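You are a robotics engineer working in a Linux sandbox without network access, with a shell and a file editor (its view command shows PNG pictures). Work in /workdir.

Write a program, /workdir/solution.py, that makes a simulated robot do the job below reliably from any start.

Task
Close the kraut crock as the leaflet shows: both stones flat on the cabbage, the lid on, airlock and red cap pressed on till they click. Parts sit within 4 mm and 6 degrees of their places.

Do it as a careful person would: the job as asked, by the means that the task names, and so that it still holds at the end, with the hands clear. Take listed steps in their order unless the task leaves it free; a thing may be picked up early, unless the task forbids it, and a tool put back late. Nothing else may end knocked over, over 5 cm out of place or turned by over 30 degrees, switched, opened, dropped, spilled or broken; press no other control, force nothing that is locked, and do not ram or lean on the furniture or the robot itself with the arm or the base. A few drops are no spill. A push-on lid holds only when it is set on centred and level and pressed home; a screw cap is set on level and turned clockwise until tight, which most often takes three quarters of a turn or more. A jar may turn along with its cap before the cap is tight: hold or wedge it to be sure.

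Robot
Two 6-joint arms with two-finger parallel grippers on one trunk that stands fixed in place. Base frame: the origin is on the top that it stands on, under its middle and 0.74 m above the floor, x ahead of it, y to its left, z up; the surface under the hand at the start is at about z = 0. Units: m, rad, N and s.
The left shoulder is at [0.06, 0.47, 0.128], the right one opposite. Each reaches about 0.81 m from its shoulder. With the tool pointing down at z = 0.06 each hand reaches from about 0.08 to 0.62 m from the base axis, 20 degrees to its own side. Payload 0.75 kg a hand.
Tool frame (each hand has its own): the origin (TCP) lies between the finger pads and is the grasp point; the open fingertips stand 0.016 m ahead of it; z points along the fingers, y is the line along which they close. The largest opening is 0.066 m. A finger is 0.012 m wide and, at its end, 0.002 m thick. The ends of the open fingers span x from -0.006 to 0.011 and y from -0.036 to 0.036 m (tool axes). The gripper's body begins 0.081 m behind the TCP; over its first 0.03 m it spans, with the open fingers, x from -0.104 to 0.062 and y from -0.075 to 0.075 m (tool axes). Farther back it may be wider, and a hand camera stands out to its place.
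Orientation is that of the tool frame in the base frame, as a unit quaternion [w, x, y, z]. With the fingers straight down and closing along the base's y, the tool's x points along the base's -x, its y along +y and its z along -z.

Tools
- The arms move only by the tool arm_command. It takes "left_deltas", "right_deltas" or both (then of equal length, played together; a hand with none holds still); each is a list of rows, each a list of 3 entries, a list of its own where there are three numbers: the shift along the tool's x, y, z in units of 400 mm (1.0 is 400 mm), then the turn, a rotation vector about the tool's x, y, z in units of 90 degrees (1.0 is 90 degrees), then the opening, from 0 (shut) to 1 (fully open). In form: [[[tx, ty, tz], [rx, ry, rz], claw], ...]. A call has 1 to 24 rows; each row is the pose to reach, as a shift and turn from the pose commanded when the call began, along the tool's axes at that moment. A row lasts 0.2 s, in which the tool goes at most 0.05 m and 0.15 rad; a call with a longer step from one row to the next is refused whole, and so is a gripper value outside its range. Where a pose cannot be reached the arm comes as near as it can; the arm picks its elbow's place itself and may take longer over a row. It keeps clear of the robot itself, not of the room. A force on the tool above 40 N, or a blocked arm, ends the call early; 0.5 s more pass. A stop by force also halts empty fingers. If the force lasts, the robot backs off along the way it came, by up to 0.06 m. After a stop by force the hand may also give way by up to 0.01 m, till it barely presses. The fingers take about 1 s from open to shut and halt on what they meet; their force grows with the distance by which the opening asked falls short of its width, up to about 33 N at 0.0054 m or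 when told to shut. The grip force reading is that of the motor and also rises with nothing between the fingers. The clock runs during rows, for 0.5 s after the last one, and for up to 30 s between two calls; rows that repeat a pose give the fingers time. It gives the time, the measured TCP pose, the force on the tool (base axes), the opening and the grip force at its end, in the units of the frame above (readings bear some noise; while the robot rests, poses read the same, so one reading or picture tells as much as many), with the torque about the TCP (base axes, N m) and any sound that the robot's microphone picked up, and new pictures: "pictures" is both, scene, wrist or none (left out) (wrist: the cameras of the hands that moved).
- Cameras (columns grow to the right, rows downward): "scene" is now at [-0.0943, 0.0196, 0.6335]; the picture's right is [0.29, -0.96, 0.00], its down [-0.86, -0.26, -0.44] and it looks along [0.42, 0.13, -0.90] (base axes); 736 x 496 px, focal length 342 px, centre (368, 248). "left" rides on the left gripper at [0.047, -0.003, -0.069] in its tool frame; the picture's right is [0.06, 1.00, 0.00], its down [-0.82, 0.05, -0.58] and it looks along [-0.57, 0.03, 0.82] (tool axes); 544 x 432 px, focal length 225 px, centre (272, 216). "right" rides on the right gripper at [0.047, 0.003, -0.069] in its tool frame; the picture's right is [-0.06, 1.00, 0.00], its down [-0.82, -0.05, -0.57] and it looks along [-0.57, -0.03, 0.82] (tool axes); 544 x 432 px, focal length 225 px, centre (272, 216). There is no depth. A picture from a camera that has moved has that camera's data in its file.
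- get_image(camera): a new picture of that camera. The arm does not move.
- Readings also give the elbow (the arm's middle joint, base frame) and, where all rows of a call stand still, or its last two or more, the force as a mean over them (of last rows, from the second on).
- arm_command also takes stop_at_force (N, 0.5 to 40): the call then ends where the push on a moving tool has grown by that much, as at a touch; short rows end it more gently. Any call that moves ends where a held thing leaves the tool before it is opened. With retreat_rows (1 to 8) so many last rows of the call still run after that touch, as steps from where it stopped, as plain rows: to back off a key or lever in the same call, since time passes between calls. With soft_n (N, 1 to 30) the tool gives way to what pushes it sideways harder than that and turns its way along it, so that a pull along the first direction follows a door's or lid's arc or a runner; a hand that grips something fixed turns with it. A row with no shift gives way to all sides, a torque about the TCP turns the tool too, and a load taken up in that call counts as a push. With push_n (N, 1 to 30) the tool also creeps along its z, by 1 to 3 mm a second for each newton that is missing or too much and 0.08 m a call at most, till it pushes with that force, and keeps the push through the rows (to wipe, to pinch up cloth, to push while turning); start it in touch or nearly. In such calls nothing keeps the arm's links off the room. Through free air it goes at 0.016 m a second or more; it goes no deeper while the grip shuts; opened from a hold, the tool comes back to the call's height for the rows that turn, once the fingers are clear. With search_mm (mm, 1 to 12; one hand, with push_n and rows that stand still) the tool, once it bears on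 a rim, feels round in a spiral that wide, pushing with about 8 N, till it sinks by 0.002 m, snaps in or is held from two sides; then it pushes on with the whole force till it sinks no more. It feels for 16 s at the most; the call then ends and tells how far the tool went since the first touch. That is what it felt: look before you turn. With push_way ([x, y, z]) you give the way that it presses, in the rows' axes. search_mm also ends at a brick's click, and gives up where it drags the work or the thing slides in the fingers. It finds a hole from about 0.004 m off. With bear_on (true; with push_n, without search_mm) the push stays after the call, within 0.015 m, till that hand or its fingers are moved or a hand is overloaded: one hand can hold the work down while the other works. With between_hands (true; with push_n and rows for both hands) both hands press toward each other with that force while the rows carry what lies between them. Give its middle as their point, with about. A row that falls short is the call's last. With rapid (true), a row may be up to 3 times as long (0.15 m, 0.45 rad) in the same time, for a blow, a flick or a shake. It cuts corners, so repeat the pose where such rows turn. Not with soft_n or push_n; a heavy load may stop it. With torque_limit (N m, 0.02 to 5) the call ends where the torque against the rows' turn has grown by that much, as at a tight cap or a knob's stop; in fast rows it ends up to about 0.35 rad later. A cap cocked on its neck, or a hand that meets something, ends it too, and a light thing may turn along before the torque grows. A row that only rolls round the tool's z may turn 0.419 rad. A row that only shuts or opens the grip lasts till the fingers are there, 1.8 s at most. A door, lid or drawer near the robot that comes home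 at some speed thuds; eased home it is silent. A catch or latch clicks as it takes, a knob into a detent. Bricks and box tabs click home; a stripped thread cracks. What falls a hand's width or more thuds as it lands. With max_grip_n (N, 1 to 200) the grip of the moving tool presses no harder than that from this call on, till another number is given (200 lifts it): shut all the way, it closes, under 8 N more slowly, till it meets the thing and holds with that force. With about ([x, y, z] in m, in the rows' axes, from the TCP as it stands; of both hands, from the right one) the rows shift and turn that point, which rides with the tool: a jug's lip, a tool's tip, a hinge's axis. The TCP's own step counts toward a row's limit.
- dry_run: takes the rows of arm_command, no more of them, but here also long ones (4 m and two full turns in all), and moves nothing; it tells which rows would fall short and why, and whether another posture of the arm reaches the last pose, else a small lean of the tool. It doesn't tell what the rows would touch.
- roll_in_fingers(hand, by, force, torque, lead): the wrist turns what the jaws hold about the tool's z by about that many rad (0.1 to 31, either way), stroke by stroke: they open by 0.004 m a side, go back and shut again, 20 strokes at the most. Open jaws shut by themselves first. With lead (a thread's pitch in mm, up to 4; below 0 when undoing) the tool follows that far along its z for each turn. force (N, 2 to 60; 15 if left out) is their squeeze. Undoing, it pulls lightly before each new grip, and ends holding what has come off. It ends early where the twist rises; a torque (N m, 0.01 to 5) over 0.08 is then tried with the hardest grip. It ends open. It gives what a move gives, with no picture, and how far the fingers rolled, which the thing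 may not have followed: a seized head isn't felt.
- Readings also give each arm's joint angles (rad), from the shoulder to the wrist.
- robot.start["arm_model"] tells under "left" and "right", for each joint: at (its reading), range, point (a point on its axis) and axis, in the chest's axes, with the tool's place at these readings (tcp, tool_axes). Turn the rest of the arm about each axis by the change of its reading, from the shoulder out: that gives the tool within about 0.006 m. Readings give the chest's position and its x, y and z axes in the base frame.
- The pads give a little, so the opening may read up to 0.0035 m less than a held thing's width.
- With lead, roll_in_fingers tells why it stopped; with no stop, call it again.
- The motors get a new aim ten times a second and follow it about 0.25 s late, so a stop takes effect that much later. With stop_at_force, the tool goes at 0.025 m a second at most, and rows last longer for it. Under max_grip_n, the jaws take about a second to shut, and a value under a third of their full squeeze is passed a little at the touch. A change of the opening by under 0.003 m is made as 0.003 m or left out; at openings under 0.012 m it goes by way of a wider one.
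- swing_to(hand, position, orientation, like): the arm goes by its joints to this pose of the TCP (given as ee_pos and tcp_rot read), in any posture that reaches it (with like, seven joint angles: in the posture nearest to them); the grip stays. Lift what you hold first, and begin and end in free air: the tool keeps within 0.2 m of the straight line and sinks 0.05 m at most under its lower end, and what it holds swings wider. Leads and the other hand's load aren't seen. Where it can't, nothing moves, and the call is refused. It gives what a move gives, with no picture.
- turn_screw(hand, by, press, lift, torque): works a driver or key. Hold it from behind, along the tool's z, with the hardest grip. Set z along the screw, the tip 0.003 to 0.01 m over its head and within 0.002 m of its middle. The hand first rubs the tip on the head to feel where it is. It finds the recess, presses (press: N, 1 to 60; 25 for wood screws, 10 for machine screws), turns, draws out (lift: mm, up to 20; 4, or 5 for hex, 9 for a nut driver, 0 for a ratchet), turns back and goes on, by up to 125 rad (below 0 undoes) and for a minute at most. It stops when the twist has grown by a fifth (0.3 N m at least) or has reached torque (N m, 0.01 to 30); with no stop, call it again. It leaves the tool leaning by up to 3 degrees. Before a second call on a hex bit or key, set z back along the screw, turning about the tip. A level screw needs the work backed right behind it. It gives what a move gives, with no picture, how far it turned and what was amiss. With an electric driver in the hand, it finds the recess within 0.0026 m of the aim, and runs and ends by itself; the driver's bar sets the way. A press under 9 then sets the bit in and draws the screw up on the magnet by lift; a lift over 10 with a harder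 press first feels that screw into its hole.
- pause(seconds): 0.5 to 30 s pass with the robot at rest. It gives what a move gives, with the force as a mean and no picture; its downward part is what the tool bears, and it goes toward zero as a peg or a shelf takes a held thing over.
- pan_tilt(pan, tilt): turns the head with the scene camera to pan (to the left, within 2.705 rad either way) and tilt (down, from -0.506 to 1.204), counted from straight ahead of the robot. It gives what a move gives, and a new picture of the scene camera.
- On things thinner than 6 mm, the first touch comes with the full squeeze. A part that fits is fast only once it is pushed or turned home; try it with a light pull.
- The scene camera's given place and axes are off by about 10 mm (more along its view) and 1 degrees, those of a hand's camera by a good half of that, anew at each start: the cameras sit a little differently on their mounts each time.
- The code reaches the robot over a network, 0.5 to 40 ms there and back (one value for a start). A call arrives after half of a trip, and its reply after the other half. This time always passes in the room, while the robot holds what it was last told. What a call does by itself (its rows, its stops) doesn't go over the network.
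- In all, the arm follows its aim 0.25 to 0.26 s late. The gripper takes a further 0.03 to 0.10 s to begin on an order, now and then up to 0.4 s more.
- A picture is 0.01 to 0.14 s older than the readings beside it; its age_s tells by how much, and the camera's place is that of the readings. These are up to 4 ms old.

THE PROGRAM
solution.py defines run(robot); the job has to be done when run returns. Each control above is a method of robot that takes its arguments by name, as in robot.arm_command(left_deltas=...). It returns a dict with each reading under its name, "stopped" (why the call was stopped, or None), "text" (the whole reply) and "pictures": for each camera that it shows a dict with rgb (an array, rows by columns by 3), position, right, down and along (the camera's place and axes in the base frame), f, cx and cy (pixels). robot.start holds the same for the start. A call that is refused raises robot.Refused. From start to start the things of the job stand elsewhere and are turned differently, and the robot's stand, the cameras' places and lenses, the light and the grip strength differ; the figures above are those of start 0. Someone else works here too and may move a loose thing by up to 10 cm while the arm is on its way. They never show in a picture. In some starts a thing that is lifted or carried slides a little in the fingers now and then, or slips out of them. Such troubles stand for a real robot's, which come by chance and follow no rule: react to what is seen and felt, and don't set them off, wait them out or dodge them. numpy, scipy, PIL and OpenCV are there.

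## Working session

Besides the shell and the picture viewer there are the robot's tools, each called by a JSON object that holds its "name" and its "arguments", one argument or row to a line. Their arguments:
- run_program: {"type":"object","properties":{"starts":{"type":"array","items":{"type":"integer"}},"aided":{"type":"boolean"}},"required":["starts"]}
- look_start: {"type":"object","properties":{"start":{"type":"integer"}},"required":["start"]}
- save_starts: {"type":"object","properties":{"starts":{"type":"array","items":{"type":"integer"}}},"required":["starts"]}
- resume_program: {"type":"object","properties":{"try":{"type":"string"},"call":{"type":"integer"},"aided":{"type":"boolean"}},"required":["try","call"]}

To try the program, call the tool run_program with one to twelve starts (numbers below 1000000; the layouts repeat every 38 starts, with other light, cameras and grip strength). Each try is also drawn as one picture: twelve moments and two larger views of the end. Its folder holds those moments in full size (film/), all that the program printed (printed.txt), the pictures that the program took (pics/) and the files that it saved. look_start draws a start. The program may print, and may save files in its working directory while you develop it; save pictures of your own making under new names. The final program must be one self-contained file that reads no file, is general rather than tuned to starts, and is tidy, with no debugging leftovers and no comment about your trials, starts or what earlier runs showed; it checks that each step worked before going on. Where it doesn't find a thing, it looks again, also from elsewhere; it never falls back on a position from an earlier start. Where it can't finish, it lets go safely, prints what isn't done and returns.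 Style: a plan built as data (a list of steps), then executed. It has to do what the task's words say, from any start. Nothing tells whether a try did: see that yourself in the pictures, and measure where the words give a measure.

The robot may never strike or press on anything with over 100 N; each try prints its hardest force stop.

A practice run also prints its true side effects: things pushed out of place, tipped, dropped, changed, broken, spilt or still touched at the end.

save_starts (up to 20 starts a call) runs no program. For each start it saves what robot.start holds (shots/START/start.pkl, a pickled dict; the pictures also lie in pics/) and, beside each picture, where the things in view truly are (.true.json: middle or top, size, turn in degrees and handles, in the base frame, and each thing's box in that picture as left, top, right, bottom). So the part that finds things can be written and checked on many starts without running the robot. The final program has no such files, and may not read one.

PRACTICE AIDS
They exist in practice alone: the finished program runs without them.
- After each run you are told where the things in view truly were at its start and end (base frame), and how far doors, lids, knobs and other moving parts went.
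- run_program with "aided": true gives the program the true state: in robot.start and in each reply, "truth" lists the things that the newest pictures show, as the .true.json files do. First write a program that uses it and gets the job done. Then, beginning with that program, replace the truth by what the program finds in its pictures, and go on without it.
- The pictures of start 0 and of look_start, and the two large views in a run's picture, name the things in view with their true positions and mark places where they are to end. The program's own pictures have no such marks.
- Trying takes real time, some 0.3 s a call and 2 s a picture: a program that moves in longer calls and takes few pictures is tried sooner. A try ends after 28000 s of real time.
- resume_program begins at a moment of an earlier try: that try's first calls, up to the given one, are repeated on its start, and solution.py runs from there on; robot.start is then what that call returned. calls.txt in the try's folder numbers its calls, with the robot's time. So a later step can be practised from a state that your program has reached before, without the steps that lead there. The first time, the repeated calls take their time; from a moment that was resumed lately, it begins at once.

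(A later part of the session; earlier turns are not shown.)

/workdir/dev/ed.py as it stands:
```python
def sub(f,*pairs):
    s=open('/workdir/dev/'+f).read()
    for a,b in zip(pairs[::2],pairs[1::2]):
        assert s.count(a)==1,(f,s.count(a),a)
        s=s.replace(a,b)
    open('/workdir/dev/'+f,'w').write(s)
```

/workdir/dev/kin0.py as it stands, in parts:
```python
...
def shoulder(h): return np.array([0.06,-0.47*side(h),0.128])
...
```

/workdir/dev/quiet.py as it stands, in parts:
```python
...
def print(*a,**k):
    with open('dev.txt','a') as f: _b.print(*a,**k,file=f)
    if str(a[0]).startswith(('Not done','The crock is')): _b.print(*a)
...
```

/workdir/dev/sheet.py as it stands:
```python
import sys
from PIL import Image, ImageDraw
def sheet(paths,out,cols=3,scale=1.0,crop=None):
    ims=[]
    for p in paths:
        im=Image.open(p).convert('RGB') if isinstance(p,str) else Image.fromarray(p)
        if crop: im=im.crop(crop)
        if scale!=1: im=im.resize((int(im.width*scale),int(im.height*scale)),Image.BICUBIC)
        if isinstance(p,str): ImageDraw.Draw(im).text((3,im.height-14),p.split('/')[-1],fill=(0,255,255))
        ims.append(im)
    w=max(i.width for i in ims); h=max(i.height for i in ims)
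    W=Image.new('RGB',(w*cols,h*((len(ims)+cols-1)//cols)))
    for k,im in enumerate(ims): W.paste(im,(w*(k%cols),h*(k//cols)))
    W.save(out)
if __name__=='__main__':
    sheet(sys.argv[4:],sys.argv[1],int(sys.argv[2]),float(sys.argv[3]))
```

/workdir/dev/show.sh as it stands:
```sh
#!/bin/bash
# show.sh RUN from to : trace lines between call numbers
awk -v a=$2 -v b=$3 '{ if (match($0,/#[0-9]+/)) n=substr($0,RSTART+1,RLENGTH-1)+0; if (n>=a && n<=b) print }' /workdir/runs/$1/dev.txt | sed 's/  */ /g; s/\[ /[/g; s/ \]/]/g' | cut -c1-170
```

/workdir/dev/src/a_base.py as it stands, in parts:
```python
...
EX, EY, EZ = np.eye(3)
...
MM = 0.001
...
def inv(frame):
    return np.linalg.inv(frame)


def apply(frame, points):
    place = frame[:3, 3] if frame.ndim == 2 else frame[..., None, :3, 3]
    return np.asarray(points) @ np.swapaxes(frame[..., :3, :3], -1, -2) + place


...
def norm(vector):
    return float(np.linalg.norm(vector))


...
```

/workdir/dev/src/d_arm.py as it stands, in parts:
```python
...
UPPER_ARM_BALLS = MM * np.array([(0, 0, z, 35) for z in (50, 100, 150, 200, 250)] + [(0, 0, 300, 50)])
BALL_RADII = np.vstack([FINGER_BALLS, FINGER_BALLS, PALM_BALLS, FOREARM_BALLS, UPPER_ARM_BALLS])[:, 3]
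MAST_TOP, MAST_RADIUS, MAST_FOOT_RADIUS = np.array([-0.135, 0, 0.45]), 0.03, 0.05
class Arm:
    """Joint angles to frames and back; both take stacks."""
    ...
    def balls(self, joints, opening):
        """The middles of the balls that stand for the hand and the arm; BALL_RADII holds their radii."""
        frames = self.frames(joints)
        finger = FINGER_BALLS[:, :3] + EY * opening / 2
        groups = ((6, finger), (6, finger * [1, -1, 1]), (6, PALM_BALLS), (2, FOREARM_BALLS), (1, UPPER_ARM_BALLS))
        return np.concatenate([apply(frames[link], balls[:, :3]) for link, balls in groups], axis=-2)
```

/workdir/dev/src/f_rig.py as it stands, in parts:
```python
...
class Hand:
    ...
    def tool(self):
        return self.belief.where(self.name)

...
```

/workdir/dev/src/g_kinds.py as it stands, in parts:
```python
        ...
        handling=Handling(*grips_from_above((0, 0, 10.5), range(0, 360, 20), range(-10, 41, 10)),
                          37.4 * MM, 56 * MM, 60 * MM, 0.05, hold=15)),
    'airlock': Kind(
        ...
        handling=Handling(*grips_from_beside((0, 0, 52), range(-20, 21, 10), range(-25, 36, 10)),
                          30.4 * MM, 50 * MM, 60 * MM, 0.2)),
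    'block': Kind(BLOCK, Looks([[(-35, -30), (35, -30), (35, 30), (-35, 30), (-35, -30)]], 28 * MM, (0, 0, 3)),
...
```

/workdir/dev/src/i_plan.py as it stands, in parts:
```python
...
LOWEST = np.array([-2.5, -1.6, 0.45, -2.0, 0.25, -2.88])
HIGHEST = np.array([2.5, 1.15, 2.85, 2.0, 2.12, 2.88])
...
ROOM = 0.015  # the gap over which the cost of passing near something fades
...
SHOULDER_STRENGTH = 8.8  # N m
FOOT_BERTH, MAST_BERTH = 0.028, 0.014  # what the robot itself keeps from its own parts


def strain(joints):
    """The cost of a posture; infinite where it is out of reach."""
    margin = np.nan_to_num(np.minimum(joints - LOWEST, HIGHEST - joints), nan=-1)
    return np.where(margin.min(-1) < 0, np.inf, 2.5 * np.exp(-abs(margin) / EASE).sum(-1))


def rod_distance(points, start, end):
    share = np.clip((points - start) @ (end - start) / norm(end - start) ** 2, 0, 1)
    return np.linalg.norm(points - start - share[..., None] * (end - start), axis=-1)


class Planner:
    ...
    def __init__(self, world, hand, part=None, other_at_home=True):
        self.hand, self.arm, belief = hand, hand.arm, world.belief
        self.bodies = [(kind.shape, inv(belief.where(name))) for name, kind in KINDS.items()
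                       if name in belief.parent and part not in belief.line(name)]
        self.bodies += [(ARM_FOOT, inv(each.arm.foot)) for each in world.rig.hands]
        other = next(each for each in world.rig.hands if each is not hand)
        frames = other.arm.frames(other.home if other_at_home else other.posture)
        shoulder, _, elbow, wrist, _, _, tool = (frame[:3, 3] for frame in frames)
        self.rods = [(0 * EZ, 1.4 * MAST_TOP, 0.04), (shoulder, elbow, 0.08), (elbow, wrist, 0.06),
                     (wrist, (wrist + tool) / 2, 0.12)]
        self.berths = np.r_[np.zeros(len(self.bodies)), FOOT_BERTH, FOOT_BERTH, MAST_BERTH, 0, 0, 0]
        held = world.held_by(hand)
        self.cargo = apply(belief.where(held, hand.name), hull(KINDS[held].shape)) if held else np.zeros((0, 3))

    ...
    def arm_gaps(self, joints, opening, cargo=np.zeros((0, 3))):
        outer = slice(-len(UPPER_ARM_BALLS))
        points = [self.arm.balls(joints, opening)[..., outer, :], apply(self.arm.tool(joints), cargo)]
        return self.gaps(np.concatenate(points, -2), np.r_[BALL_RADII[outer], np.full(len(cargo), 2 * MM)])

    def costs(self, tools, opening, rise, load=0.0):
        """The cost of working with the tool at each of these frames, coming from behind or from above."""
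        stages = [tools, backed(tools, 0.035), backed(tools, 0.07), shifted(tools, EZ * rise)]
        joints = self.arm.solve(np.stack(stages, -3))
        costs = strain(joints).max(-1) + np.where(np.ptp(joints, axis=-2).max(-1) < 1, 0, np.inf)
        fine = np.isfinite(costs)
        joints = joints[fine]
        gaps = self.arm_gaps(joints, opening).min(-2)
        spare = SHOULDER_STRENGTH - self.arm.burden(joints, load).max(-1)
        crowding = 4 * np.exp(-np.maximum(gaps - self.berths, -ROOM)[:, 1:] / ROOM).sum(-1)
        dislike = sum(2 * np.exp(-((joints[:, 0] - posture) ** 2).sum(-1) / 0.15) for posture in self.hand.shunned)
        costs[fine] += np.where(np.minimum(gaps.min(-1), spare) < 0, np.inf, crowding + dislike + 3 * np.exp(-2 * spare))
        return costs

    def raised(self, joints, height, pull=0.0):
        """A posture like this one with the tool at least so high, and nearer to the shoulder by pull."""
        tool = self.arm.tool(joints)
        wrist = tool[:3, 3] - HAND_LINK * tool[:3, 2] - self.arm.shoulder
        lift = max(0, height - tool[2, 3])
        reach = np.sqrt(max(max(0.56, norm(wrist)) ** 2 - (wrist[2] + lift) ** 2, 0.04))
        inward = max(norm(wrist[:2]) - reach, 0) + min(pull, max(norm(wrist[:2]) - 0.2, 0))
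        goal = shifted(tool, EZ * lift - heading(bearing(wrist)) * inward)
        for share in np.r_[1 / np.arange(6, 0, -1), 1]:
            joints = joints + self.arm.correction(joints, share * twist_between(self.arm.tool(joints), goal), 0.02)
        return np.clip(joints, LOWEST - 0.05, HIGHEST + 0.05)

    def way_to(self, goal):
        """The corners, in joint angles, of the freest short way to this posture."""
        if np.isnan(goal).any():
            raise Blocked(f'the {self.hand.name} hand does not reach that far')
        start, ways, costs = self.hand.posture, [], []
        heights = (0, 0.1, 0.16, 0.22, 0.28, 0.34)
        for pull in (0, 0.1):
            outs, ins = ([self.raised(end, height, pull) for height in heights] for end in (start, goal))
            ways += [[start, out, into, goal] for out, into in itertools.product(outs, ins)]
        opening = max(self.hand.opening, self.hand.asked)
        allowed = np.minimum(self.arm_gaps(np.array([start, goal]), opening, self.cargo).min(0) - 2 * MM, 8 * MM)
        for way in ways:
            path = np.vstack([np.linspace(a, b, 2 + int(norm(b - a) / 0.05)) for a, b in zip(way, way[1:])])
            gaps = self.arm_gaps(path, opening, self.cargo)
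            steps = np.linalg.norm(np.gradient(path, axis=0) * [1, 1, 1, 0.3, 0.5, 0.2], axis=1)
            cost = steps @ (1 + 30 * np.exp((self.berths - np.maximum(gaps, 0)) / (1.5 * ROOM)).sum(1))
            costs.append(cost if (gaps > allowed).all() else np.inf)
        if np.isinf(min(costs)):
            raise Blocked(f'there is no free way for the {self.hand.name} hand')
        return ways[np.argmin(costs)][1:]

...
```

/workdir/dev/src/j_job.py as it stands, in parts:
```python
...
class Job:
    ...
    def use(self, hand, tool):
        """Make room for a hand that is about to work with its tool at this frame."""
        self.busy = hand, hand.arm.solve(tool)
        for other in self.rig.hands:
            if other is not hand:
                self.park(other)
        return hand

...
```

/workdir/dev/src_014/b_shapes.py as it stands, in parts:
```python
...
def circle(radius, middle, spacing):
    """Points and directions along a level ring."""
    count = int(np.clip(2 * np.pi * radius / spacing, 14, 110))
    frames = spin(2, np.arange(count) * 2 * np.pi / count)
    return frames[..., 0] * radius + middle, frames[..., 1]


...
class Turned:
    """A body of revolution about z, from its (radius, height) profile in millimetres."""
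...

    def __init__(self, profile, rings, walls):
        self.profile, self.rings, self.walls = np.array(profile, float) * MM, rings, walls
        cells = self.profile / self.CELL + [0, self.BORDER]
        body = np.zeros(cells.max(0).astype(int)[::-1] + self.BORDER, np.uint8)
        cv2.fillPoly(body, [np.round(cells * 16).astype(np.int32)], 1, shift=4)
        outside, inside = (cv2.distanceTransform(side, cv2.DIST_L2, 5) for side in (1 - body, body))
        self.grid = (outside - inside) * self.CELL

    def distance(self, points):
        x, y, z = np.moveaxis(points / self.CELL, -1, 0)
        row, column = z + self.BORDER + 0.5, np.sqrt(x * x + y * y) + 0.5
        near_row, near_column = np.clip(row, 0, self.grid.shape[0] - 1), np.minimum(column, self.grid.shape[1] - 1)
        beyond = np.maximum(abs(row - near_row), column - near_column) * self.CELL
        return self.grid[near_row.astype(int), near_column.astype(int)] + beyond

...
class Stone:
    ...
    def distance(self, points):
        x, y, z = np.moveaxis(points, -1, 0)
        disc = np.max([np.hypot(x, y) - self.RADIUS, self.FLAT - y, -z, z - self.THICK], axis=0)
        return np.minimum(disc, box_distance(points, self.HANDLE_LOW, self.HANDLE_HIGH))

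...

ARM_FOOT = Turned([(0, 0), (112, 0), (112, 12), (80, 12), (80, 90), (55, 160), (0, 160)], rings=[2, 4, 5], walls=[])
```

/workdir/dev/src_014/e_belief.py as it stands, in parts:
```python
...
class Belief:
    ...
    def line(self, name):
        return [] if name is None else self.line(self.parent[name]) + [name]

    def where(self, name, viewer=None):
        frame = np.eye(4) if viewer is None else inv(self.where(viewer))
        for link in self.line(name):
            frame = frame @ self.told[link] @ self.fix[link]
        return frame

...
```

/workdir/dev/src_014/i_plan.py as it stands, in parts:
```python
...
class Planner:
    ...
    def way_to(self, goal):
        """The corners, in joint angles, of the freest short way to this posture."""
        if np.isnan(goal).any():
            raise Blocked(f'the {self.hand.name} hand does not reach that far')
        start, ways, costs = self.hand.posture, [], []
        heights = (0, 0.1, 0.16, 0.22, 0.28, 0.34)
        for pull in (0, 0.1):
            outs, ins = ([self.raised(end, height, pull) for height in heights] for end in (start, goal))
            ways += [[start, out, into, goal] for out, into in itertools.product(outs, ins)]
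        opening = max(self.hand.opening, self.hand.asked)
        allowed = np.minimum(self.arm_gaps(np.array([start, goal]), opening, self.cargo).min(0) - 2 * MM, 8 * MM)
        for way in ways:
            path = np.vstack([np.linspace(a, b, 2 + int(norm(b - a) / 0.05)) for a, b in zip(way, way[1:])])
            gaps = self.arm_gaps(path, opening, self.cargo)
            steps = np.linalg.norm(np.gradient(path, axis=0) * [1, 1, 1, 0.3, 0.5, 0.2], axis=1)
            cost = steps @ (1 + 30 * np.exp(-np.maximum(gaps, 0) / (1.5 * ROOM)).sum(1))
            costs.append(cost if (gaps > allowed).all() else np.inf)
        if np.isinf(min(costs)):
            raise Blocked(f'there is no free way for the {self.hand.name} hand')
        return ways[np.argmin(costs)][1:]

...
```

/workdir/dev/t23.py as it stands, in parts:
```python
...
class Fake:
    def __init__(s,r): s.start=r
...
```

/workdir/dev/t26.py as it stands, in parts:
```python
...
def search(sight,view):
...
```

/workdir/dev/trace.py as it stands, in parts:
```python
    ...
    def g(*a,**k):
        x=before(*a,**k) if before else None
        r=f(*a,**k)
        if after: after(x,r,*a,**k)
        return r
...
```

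```bash
cd /workdir/dev; cat e6.py; cat > t27.py <<'E'
from load import *
import re
def lite(run):
    L=[]
    for f in sorted(glob.glob(f'/workdir/runs/{run}/log[0-9]*.pkl')):
        f=open(f,'rb')
        while True:
            try: e=pickle.load(f); e[2]['pictures']=None; L.append(e)
            except EOFError: break
    return L
if __name__=='__main__':
  for run in ['016_start2','016_start5','016_start24','016_start28']:
    L=lite(run); st=L[0][2]; arm=Arm(np.add(st['arm_model']['right']['point'][1], st['chest position']))
    print(run,arm.shoulder)
    for i,(n,k,r) in enumerate(L):
        if 'would meet' in r.get('text','') or 'joint 5' in r.get('text',''):
            q=np.delete(r['right_joint angles'],2); T=arm.tool(q); B=arm.balls(q,r['right_opening'])[:-6]
            d=ARM_FOOT.distance(apply(inv(arm.foot),B))-BALL_RADII[:-6]; j=d.argmin()
            print(' ',i,q.round(2),'tcp',((T[:3,3]-arm.foot[:3,3])*1e3).round(),'gap %.0f ball %d'%(d[j]*1e3,j),((B[j]-arm.foot[:3,3])*1e3).round(),re.search(r'row \d+: ([^)]*)',r['text']).group(1)[-32:])
E
python t27.py | sed 's/  */ /g'
```

```text
import pickle as _pk
def run(robot):
    job=Job(robot); job.begin(); h=job.rig.hands[1]; rng=np.random.default_rng(int(robot.start['left_ee_pos'][0]*1e4)); out=[]
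    P=Planner(job.world,h)
    while len(out)<700:
        c=h.arm.shoulder*[1,1,0] if len(out)%3 else np.zeros(3)
        p=c+heading(rng.uniform(-.5,2.0) if len(out)%3 else rng.uniform(-2,.3))*rng.uniform(.06,.26)+EZ*rng.choice([.02,.02,.08,.16])
        T=pose(spin(2,rng.uniform(0,6.3))@spin(1,rng.uniform(-.55,.55))@spin(0,rng.uniform(-.2,.2))@DOWN,p); q=h.arm.solve(T)
        if not np.isfinite(strain(q)): continue
        g=P.arm_gaps(q,.066)[2:].min()
        if not -.015<g<.06: continue
        S=inv(h.arm.tool(h.aim)); qs=np.linspace(h.aim,P.raised(q,.28),4)[1:].tolist()+[q]
        rows=[[(s[:3,3]/.4).tolist(),(rotvec(s[:3,:3])*2/np.pi).tolist(),1] for s in S@h.arm.tool(np.array(qs))]
        try: out.append((q,robot.dry_run(right_deltas=rows)['text']))
        except robot.Refused as e: out.append((q,'REF '+str(e)))
    _pk.dump(out,open('dry.pkl','wb'))
016_start2 [ 0.06 -0.47 0.128]
 136 [ 1.02 -0.26 2.6 -0.22 1.09 2.83] tcp [108. 101. 37.] gap 17 ball 5 [ 81. 103. 24.] ody; short by 0.01 m and 0.0 rad
 148 [ 1.02 -0.25 2.6 -0.22 1.08 2.83] tcp [108. 101. 35.] gap 16 ball 5 [ 81. 103. 22.] dy; short by 0.009 m and 0.0 rad
016_start5 [ 0.06 -0.47 0.128]
 106 [ 1.06 -0.38 2.6 -0.22 1.08 -0.68] tcp [108. 116. 52.] gap 32 ball 0 [ 86. 104. 42.] dy; short by 0.004 m and 0.0 rad
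 108 [ 1.06 -0.38 2.6 -0.22 1.08 -0.68] tcp [108. 116. 52.] gap 32 ball 0 [ 86. 103. 41.] dy; short by 0.003 m and 0.0 rad
 114 [ 1.06 -0.38 2.6 -0.22 1.08 -0.68] tcp [108. 116. 52.] gap 32 ball 0 [ 86. 103. 41.] ; short by 0.008 m and 0.017 rad
 125 [ 1.06 -0.42 2.6 -0.21 1.12 2.45] tcp [106. 114. 62.] gap 33 ball 10 [ 46. 101. 159.] dy; short by 0.005 m and 0.0 rad
 127 [ 1.06 -0.43 2.59 -0.21 1.14 2.45] tcp [105. 111. 65.] gap 33 ball 10 [ 45. 100. 163.] dy; short by 0.004 m and 0.0 rad
 138 [ 1.34 -0.3 2.62 -0.39 1.11 -0.24] tcp [ 98. 120. 46.] gap 24 ball 0 [ 78. 107. 33.] dy; short by 0.004 m and 0.0 rad
 146 [ 1.34 -0.3 2.62 -0.4 1.11 -0.24] tcp [ 99. 121. 46.] gap 25 ball 0 [ 79. 108. 32.] dy; short by 0.008 m and 0.0 rad
 156 [ 0.87 -0.57 2.62 -0.08 1.09 -0.95] tcp [110. 109. 75.] gap 30 ball 19 [ 52. 89. 171.] dy; short by 0.005 m and 0.0 rad
 169 [ 1.17 -0.25 2.57 -0.3 1.13 2.62] tcp [107. 114. 44.] gap 26 ball 5 [ 84. 106. 32.] dy; short by 0.003 m and 0.0 rad
 182 [ 1.05 -0.1 2.54 -0.23 1.09 -0.69] tcp [110. 110. 21.] gap 13 ball 0 [87. 96. 15.] dy; short by 0.006 m and 0.0 rad
016_start24 [ 0.06 -0.47 0.128]
 103 [ 1.31 -0.48 2.54 -0.26 1.31 -1.49] tcp [ 82. 122. 92.] gap 35 ball 3 [ 65. 102. 137.] dy; short by 0.005 m and 0.0 rad
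 105 [ 1.31 -0.46 2.56 -0.26 1.26 -1.48] tcp [ 83. 121. 82.] gap 30 ball 3 [ 65. 101. 126.] dy; short by 0.006 m and 0.0 rad
 115 [ 0.69 -0.57 2.57 0.09 1.24 -2.22] tcp [100. 105. 91.] gap 32 ball 3 [ 95. 74. 132.] dy; short by 0.004 m and 0.0 rad
 124 [ 0.67 -0.57 2.55 0.09 1.26 0.9 ] tcp [103. 104. 96.] gap 36 ball 7 [ 98. 76. 114.] dy; short by 0.006 m and 0.0 rad
 126 [ 0.67 -0.56 2.55 0.09 1.25 0.9 ] tcp [103. 104. 94.] gap 35 ball 7 [ 98. 76. 112.] dy; short by 0.005 m and 0.0 rad
 134 [ 0.95 -0.68 2.58 -0.07 1.25 1.23] tcp [ 93. 106. 103.] gap 30 ball 8 [ 84. 76. 144.] dy; short by 0.007 m and 0.0 rad
 136 [ 0.95 -0.68 2.58 -0.08 1.25 1.23] tcp [ 93. 104. 101.] gap 29 ball 8 [ 84. 74. 143.] ody; short by 0.01 m and 0.0 rad
 147 [ 1.31 -0.47 2.56 -0.26 1.28 -1.48] tcp [ 83. 119. 85.] gap 29 ball 3 [ 65. 99. 129.] dy; short by 0.004 m and 0.0 rad
 157 [ 0.5 -0.42 2.54 0.22 1.24 -2.47] tcp [108. 105. 77.] gap 37 ball 3 [109. 71. 116.] ody; short by 0.01 m and 0.0 rad
 168 [ 0.5 -0.39 2.54 0.2 1.23 0.67] tcp [113. 104. 74.] gap 41 ball 7 [110. 75. 91.] dy; short by 0.006 m and 0.0 rad
 176 [ 0.27 -0.53 2.57 0.31 1.3 0.4 ] tcp [112. 93. 96.] gap 36 ball 7 [109. 62. 107.] y; short by 0.01 m and 0.017 rad
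 178 [ 0.29 -0.52 2.57 0.32 1.3 0.4 ] tcp [111. 97. 95.] gap 37 ball 7 [109. 65. 106.] dy; short by 0.011 m and 0.0 rad
016_start28 [ 0.06 -0.47 0.128]
 105 [ 1.41 -0.32 1.6 -0.05 2.19 0.19] tcp [ 39. 182. 328.] gap 216 ball 5 [ 65. 165. 322.] at its end (1 is at the shoulder
 158 [ 0.34 -0.47 2.52 0.13 1.3 0.4 ] tcp [124. 71. 89.] gap 38 ball 6 [120. 42. 91.] ody; short by 0.01 m and 0.0 rad
 166 [ 0.7 -0.53 2.52 -0.04 1.33 -0.57] tcp [111. 82. 98.] gap 34 ball 0 [82. 85. 90.] dy; short by 0.003 m and 0.0 rad
 168 [ 0.7 -0.53 2.52 -0.04 1.34 -0.57] tcp [110. 81. 98.] gap 32 ball 0 [81. 84. 89.] dy; short by 0.005 m and 0.0 rad
 177 [ 0.68 -0.53 2.52 -0.04 1.33 2.55] tcp [112. 80. 97.] gap 37 ball 7 [ 84. 92. 117.] dy; short by 0.005 m and 0.0 rad
 179 [ 0.68 -0.53 2.53 -0.04 1.32 2.56] tcp [112. 80. 96.] gap 36 ball 7 [ 83. 92. 116.] dy; short by 0.003 m and 0.0 rad
 189 [ 0.27 -0.54 2.52 0.18 1.34 -2.48] tcp [123. 70. 101.] gap 33 ball 2 [112. 39. 119.] dy; short by 0.006 m and 0.0 rad
 191 [ 0.29 -0.53 2.52 0.18 1.34 -2.47] tcp [121. 73. 101.] gap 32 ball 2 [111. 42. 118.] dy; short by 0.013 m and 0.0 rad
```

```bash
cd /workdir/dev; cat > t28.py <<'E'
from load import *
import re,collections
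from scipy.optimize import minimize
D=[]
for d in glob.glob('/workdir/runs/015_*'): D+=pickle.load(open(d+'/dry.pkl','rb'))
print(collections.Counter(re.sub(r'[-\d.]+','N',t)[:230] for q,t in D).most_common(6))
arm=Arm((0.06,-.47,.128))
Q=np.array([q for q,t in D]); y=np.array([bool(re.search(r'row 4: [^)]*would meet',t)) for q,t in D])
T=arm.tool(Q); foot=np.linalg.norm(T[:,:2,3]-arm.shoulder[:2],axis=1)<np.linalg.norm(T[:,:2,3],axis=1)
print(len(D),y.mean(),foot.mean())
import matplotlib; matplotlib.use('Agg')
E
python t28.py 2>&1 | tail -5
```

```text
Traceback (most recent call last):
  File "/workdir/dev/t28.py", line 11, in <module>
    import matplotlib; matplotlib.use('Agg')
    ^^^^^^^^^^^^^^^^^
ModuleNotFoundError: No module named 'matplotlib'
```

```bash
cd /workdir/dev; sed -i '/matplotlib/d' t28.py; python t28.py
```

```text
[('every row is in reach', 830), ("right hand would fall short: row N (row N: the arm would meet the robot's body; short by N m and N rad; no clear posture reaches the last pose from here; it does with the tool turned by [N, N, N] rad about the base axes)", 182), ("right hand would fall short: row N (row N: the arm would meet the robot's body; short by N m and N rad; no clear posture reaches the last pose from here)", 174), ('right hand would fall short: row N, N (row N: joint N at its end (N is at the shoulder); short by N m and N rad; another posture of the arm reaches the last pose)', 139), ('right hand would fall short: row N, N (row N: joint N at its end (N is at the shoulder); short by N m and N rad; no clear posture reaches the last pose from here; it does with the tool turned by [N, N, N] rad about the base axes)', 33), ('right hand would fall short: row N, N (row N: joint N at its end (N is at the shoulder); short by N m and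 N rad; no clear posture reaches the last pose from here)', 19)]
1400 0.25857142857142856 0.6671428571428571
```

```bash
cd /workdir/dev; cat >> t28.py <<'E'
ok=np.array([t.startswith('every') for q,t in D]); use=ok|y
if __name__=='__main__':
    ims=[]
    for z in (.02,.08,.16):
        im=np.full((700,400,3),255,np.uint8); P=lambda p:(int(60+p[0]*1000),int(120-p[1]*1000))
        cv2.circle(im,P(arm.shoulder),112,(0,0,0)); cv2.circle(im,P(arm.shoulder),150,(150,150,150)); cv2.circle(im,P((0,0)),50,(0,0,0)); cv2.circle(im,P((0,0)),100,(150,150,150))
        for t,b,u in zip(T,y,use):
            if u and abs(t[2,3]-z)<.01:
                c=(255,0,0) if b else (0,160,0); cv2.circle(im,P(t[:3,3]),2,c,-1); cv2.line(im,P(t[:3,3]),P(t[:3,3]-t[:3,2]*.03),c)
        ims.append(im)
    cv2.imwrite('/tmp/s.png',np.hstack(ims)[...,::-1])
E
sed -i 's/^print(coll.*//' t28.py; python t28.py
```

```text
1400 0.25857142857142856 0.6671428571428571
```

View /tmp/s.png

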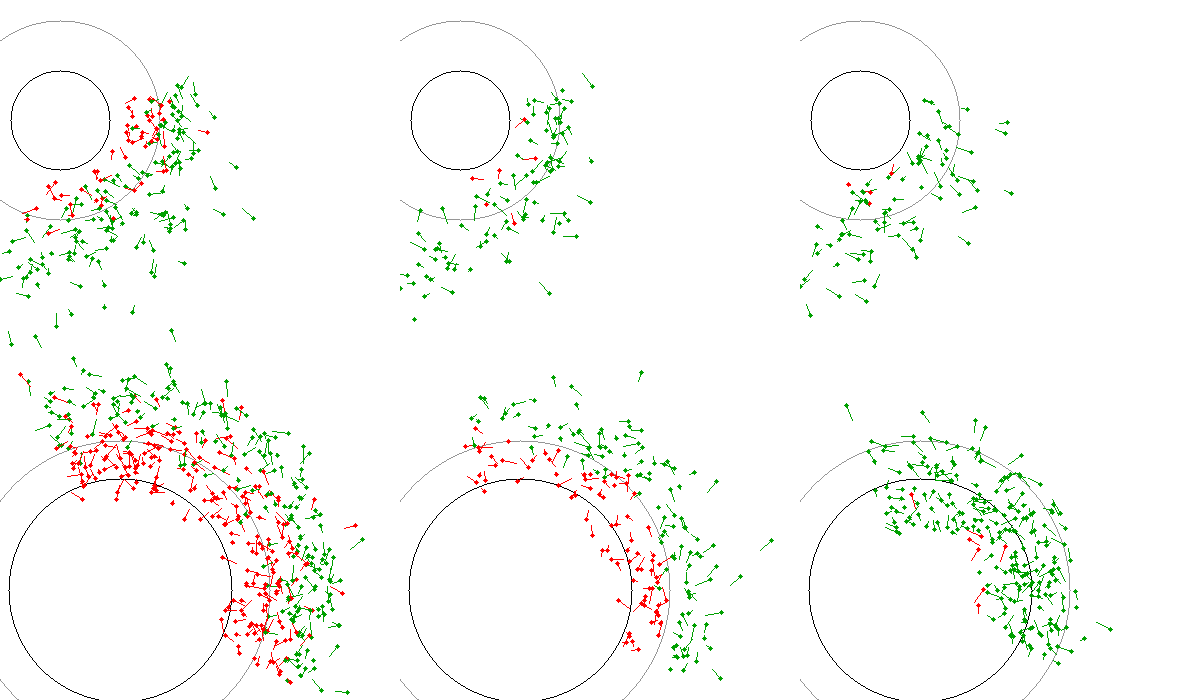

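```bash
cd /workdir/dev; cat > t29.py <<'E'
from t28 import *
from scipy.optimize import differential_evolution as de
m=use&foot; Qf,yf,Tf=Q[m],y[m],T[m]
def report(name,g,x):
    print(name,np.round(x*1e3),'err',((g<0)!=yf).sum(),'of',len(yf),'max g refused %.0f'%(np.sort(g[yf])[-3]*1e3),'min g ok %.0f'%(np.sort(g[~yf])[2]*1e3))
def solve(name,f,b):
    r=de(lambda x:np.logaddexp(0,np.where(yf,1,-1)*f(x)/.002).clip(0,6).sum(),np.array(b)*MM,maxiter=120,popsize=10,seed=1,tol=1e-3,polish=False); report(name,f(r.x),r.x); return r.x
def cyl(P,r,z1,x0=0,y0=0):
    a=np.hypot(P[...,0]-x0,P[...,1]-y0)-r; b=P[...,2]-z1
    return np.minimum(np.maximum(a,b),0)+np.hypot(np.maximum(a,0),np.maximum(b,0))
B=arm.balls(Qf,.066)[:,:26]-arm.foot[:3,3]; R=BALL_RADII[:26]
solve('balls 2cyl',lambda x:(np.minimum(cyl(B,x[0],x[1]),cyl(B,x[2],x[3]))-R).min(1)-x[4],[(50,140),(0,120),(0,120),(60,200),(0,60)])
B0=arm.balls(Qf,.0)[:,:26]-arm.foot[:3,3]
solve('balls0 2cyl',lambda x:(np.minimum(cyl(B0,x[0],x[1]),cyl(B0,x[2],x[3]))-R).min(1)-x[4],[(50,140),(0,120),(0,120),(60,200),(0,80)])
p=Tf[:,:3,3]-arm.foot[:3,3]
solve('sphere',lambda x:cyl(p+Tf[:,:3,2]*x[0]+Tf[:,:3,0]*x[4],x[1],x[2])-x[3],[(-80,20),(0,140),(0,160),(0,170),(-30,30)])
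E
python t29.py
```

```text
1400 0.25857142857142856 0.6671428571428571
balls 2cyl [ 99.  67.   0. 176.  21.] err 50 of 834 max g refused 10 min g ok -5
balls0 2cyl [139.  68. 104. 100.   0.] err 75 of 834 max g refused 46 min g ok -16
sphere [-66.   5.  60. 170.  -5.] err 76 of 834 max g refused 23 min g ok -24
```

```bash
cd /workdir/dev; sed -i '/^solve(/d' t29.py; cat >> t29.py <<'E'
def box(P,a,b,z1):
    d=np.stack([abs(P[...,0])-a,abs(P[...,1])-b,P[...,2]-z1],-1); return np.minimum(d.max(-1),0)+np.linalg.norm(np.maximum(d,0),axis=-1)
solve('cyl xy',lambda x:(cyl(B,x[0],x[1],x[3],x[4])-R).min(1)-x[2],[(50,140),(0,120),(0,60),(-20,20),(-20,20)])
solve('box',lambda x:(box(B,x[0],x[3],x[1])-R).min(1)-x[2],[(20,140),(0,120),(0,100),(20,140)])
def f(x,o=.066):
    pts=np.array([(sx*x[4]+x[10],sy*(o/2+x[5]),x[6]) for sx in(-1,1) for sy in(-1,1)]+[(sx*x[7]+x[11],sy*(o/2+x[8]),x[9]) for sx in(-1,1) for sy in(-1,1)])
    pts=np.vstack([pts[:4]*(1-s)+pts[4:]*s for s in np.linspace(0,1,6)])
    P=apply(Tf,pts)-arm.foot[:3,3]
    return np.minimum(cyl(P,x[0],x[1]).min(1)-x[2],(cyl(B[:,10:],x[0],x[1])-R[10:]).min(1)-x[3])
x=solve('wedge',f,[(50,140),(0,120),(0,60),(-20,40),(0,20),(-20,20),(0,20),(0,40),(-20,40),(-80,-30),(-10,10),(-20,20)])
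g=f(x)
for i in np.flatnonzero(((g<0)!=yf)&(abs(g)>.004)): print(yf[i],'%.0f'%(g[i]*1e3),(p[i]*1e3).round(),Qf[i].round(2))
E
python t29.py
```

```text
1400 0.25857142857142856 0.6671428571428571
cyl xy [104.  67.  20.  -3.  -6.] err 49 of 834 max g refused 57 min g ok -5
box [23. 28. 99. 20.] err 52 of 834 max g refused 32 min g ok -13
wedge [ 75.  59.  56.  35.   2.  -6.   3.  14.  21. -67.  -0.  -2.] err 36 of 834 max g refused 41 min g ok -6
True 6 [235.  64.  20.] [ 0.27 -0.29  2.72 -0.02  0.31 -2.81]
True 40 [ 58.  40. 160.] [-1.18 -1.21  2.61  0.39  1.99  1.21]
True 40 [ 58. -16. 160.] [-0.85 -0.97  2.52  0.17  1.77 -2.06]
True 41 [ -9.  95. 160.] [ 0.02 -1.3   2.64  0.53  1.9  -1.89]
True 15 [195.  91.  20.] [ 0.15 -0.27  2.69  0.54  0.64  1.93]
False -8 [ 64. 125.  20.] [ 1.24 -0.05  2.52 -0.11  1.16 -0.52]
True 5 [-45. 161.  80.] [ 1.56 -0.69  2.7   0.29  0.98  1.37]
False -6 [120.  68.  20.] [ 0.56 -0.36  2.71 -0.04  0.91  0.07]
True 43 [ 85.  43. 160.] [-0.74 -1.02  2.6   0.47  1.78  1.26]
False -6 [ 61. 125.  20.] [ 1.3  -0.19  2.61 -0.15  1.05 -0.24]
True 42 [ 49.  51. 160.] [ 0.05 -0.82  2.51  0.25  1.8   0.8 ]
True 38 [ 62.  53. 160.] [ 1.95 -0.91  2.58 -0.41  1.85 -0.62]
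True 38 [ 63.   1. 160.] [-1.47 -0.97  2.59  0.34  1.94  0.98]
```

```bash
cd /workdir/dev; sed -e '/^solve(/d' -e '/^def box/,$d' -e 's/m=use&foot/m=use\&~foot/' -e 's/-arm.foot\[:3,3\]//' t29.py > t30.py; cat >> t30.py <<'E'
solve('mast',lambda x:(np.minimum(cyl(B,x[0],x[1]),rod_distance(B,0*EZ,1.4*MAST_TOP)-x[2])-R).min(1)-.021,[(0,100),(0,120),(0,60)])
solve('rod',lambda x:(rod_distance(B,0*EZ,1.4*MAST_TOP)-x[0]-R).min(1)-.021,[(0,100)])
E
python t30.py; ./show.sh 016_start28 100 116 | cut -c1-140
```

```text
1400 0.25857142857142856 0.6671428571428571
mast [33. 46. 14.] err 18 of 358 max g refused 4 min g ok -6
rod [20.] err 34 of 358 max g refused 17 min g ok -13
 grip #100 60.0 -> 60.3 0.1
 move #101 r [300.2 -102.5 220.7] miss [1.3 0.5 -0.9 0.1 0.1 -0.1] F [0.8 0.6 -0.9] o60.3
 see #102 r lid True q0.84 sh0.80 sur [0 0] [-0.7 1.1 -0.2 -0.1 0. 0.] true [306 -93 137] t0 err [0.5 -1.2 -0.2]
 see #103 s lid True q0.75 sh0.96 sur [2 2] [-0.7 1. -2.2 0.8 -0.1 0.1] true [306 -93 137] t0 err [-0. -0.9 -0.6]
 see #103 s lid True q0.75 sh0.96 sur [1 1] [-0.4 0.3 -2.1 0.7 -0. 0.] true [306 -93 137] t0 err [-0.2 -0.8 -0.6]
CHECK lid [0.5 -0.3 -0.1] tilt 0.3
ATTEMPT airlock #103 t 157.8 cpu 21
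 see #104 s lid True q0.75 sh0.96 sur [1 1] [-0.4 0.3 -2.1 0.8 -0.2 0.1] true [306 -93 137] t0 err [-0.3 -0.7 -0.5]
 see #104 s leaflet True q0.91 sh0.64 sur [11 11] [-0.4 -0.5 -0.7 -1.9 0.5 0.1] true [596 -102 133] t0 err [6. 3.3 -0.]
 see #104 s cap True q0.90 sh1.00 sur [0 0] [0.2 0. 0.4 0.2 -0.8 0.5] true [173 -403 7] t0 err [5.3 1.5 0.]
 see #104 s airlock True q0.78 sh1.00 sur [0 0] [1.6 1. 2.9 -0.1 0.5 -0.2] true [99 -260 16] t90 err [3.4 -0.2 0.]
 see #104 s block True q0.89 sh1.00 sur [0 0] [-0.1 -0.1 -0.3 0.7 -0.1 0.1] true [315 -486 14] t0 err [4.7 3.1 0.]
 choose airlock right tool z [0.03, -0.45, -0.89] 
 #105 arm_command None ['right hand out of reach, approached as far as the arm can: row 13 (row 13: joint 5 at its end (1 is at the shoulder
airlock: the right arm fell short
ATTEMPT airlock #107 t 163.5 cpu 22
 see #108 s lid True q0.75 sh1.00 sur [2 2] [-0.3 -0.1 -1.8 1. -0.1 0.] true [306 -93 137] t0 err [-0.5 -0.8 -0.5]
 see #108 s leaflet True q0.85 sh1.00 sur [19 19] [-0.5 -0.6 -0.1 -2.2 0.5 0.1] at [602. -98.8 133.]
 see #108 s cap True q0.93 sh1.00 sur [0 0] [0.4 0.2 0.8 -0. -0.9 0.6] true [173 -403 7] t0 err [5.1 1.9 0.]
 see #108 s airlock True q0.78 sh1.00 sur [0 0] [1.7 1.1 3.2 -0.1 0.4 -0.2] true [99 -260 16] t90 err [3.3 0.1 0.]
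 see #108 s block True q0.89 sh1.00 sur [0 0] [0. -0.2 -0. 0.8 -0.1 0.1] true [315 -486 14] t0 err [4.5 3.3 0.]
 choose airlock right tool z [-0.12, -0.41, -0.91] 
 travel #109 r [113.9 -214.5 170.4] [1.31, -0.01, 1.84, 0.08, 1.79, 0.1] miss [-1. 3. 4. 5. -4. 1.]
 see #110 r cap True q0.94 sh0.75 sur [7 7] [-2. -5.5 -0.9 -0.7 0.1 0.3] true [173 -403 7] t0 err [6.6 1.4 0.]
 see #110 r airlock True q0.89 sh1.00 sur [6 6] [-1.7 -2.6 3.6 0.1 0.1 -0.6] true [99 -260 16] t90 err [5.5 -0.5 0.]
 choose airlock right tool z [-0.11, -0.41, -0.91] 
 travel #111 r [116.1 -214.7 81.6] [1.3, 0.1, 2.02, 0.09, 1.5, 0.09] miss [5. 1. -0. -2. -6. 1.]
 see #112 r airlock True q0.91 sh1.00 sur [5 5] [-0.4 -2.5 1.4 0.5 -0. -0.2] true [99 -260 16] t90 err [6. -0.8 0.]
 move #113 r [112.9 -232.6 44.2] miss [0.6 -1.7 -0.8 -0.3 -0.1 -0.1] F [0.2 0.4 1.8] o50.3
 see #114 r airlock False q0.05 sh1.00 sur [] [0.1 0.1 -0.1 -0. 0. -0.2] true [113 -177 16] t90 err [-8. -83.8 0.]
airlock: the airlock is not seen where it should be
```

```bash
cd /workdir/dev; python - <<'E'
from ed import sub
sub('src/b_shapes.py','''rings=[2, 4, 5], walls=[])
''','''rings=[2, 4, 5])
# The robot refuses to take a hand into these zones round the feet of its arms and its mast.
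ARM_FOOT_ZONE = Turned([(0, 0), (115, 0), (115, 67), (110, 78), (99, 83), (0, 83)])
MAST_FOOT_ZONE = Turned([(0, 0), (49, 0), (49, 46), (44, 57), (33, 62), (0, 62)])

''','def __init__(self, profile, rings, walls):','def __init__(self, profile, rings=(), walls=()):')
sub('src/i_plan.py','''FOOT_BERTH, MAST_BERTH = 0.028, 0.014  # what the robot itself keeps from its own parts
''','',
'''        self.berths = np.r_[np.zeros(len(self.bodies)), FOOT_BERTH, FOOT_BERTH, MAST_BERTH, 0, 0, 0]
''','''        self.zones = [(ARM_FOOT_ZONE, inv(self.arm.foot)), (MAST_FOOT_ZONE, np.eye(4))]
        self.errors = hand.posture - hand.joints
''',
'''        outer = slice(-len(UPPER_ARM_BALLS))
        points = [self.arm.balls(joints, opening)[..., outer, :], apply(self.arm.tool(joints), cargo)]
        return self.gaps(np.concatenate(points, -2), np.r_[BALL_RADII[outer], np.full(len(cargo), 2 * MM)])
''','''        """The gaps of the arm and its cargo; last come those to the zones, as the robot itself reckons them."""
        outer = slice(-len(UPPER_ARM_BALLS))
        true, read = self.arm.balls(np.array([joints, joints - self.errors]), opening)[..., outer, :]
        gaps = self.gaps(np.concatenate([true, apply(self.arm.tool(joints), cargo)], -2),
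                         np.r_[BALL_RADII[outer], np.full(len(cargo), 2 * MM)])
        zones = [(shape.distance(apply(frame, read)) - BALL_RADII[outer]).min(-1) for shape, frame in self.zones]
        return np.concatenate([gaps, np.stack(zones, -1)], -1)
''',
'''strain(joints).max(-1)''','''strain(joints - self.errors).max(-1)''',
'''        crowding = 4 * np.exp(-np.maximum(gaps - self.berths, -ROOM)[:, 1:] / ROOM).sum(-1)
''','''        nearness = np.exp(-abs(gaps) / ROOM)
        crowding = 4 * nearness[:, 1:-2].sum(-1) + 12 * (nearness[:, -2:] ** 2).sum(-1)
''',
'''np.exp((self.berths - np.maximum(gaps, 0)) / (1.5 * ROOM))''','''np.exp(-np.maximum(gaps, 0) / (1.5 * ROOM))''',
'''np.clip(joints, LOWEST - 0.05, HIGHEST + 0.05)''','''np.clip(joints, LOWEST + self.errors - 0.03, HIGHEST + self.errors + 0.03)''')
sub('src/g_kinds.py','37.4 * MM, 56 * MM','37.4 * MM, 52 * MM','30.4 * MM, 50 * MM','30.4 * MM, 43 * MM')
E
python t23.py | sed 's/  */ /g; s/ [0-9]s//g' | awk -F'|' '{m=0; for(i=2;i<=NF;i++){split($i,a," "); if(a[2]+0>7.5||a[2]=="inf"||$i~/Bl/)m=1}; if(m)print}'
```

```text
 2 | l 2.1 t10 | l 4.7 t10 | r 1.7 t20 | r 2.2 t65 | r 18.7 t10 RELAY
 5 | l 3.3 t10 | l 3.8 t 0 | r 2.4 t30 | r 14.4 t115 RELAY | r 4.2 t30
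10 | l 2.7 t20 | l 5.6 t20 | r 1.1 t10 | r 8.0 t105 RELAY | r 3.3 t10
15 | l 3.1 t10 | l 5.0 t20 | r 1.2 t10 | r 8.3 t105 RELAY | r 3.9 t10
16 | r 5.2 t20 | l 7.1 t20 | r 1.4 t10 | r 2.2 t65 | r 10.0 t10
20 | l 3.3 t20 | l 6.2 t20 | r 1.4 t10 | r 2.8 t65 | r 16.7 t10
21 | r 3.6 t20 | l 8.2 t30 | r 1.3 t10 | r 3.0 t65 | r 2.9 t10
23 | l 3.2 t10 | l 4.6 t10 | r 1.3 t10 | r 9.0 t105 RELAY | r 2.9 t20
24 | l 3.0 t10 | l 4.1 t10 | r 1.5 t20 | r 14.6 t105 RELAY | r 3.5 t20
25 | l 14.1 t30 | l 3.9 t 0 | l 2.5 t20 | r 4.9 t65 | r 4.8 t30
28 | r 3.1 t20 | l 5.9 t20 | r 1.1 t10 | r 2.4 t65 | r 16.1 t10
30 | r 3.3 t20 | l 7.7 t10 RELAY | r 1.2 t10 | r 6.3 t95 RELAY | r 15.6 t10
34 | l 1.9 t 0 | l 8.5 t20 | l 1.9 t20 | r 6.9 t65 | l 3.9 t20
35 | l 2.6 t10 | l 4.5 t10 | r 2.5 t30 | r 8.1 t105 RELAY | r 5.6 t30
36 | l 3.0 t20 | l 5.4 t20 | r 1.3 t10 | r 9.7 t115 RELAY | r 5.7 t10
37 | l 2.4 t10 | l 15.8 t30 | r 1.6 t10 | r 7.2 t75 | r 5.1 t10
```

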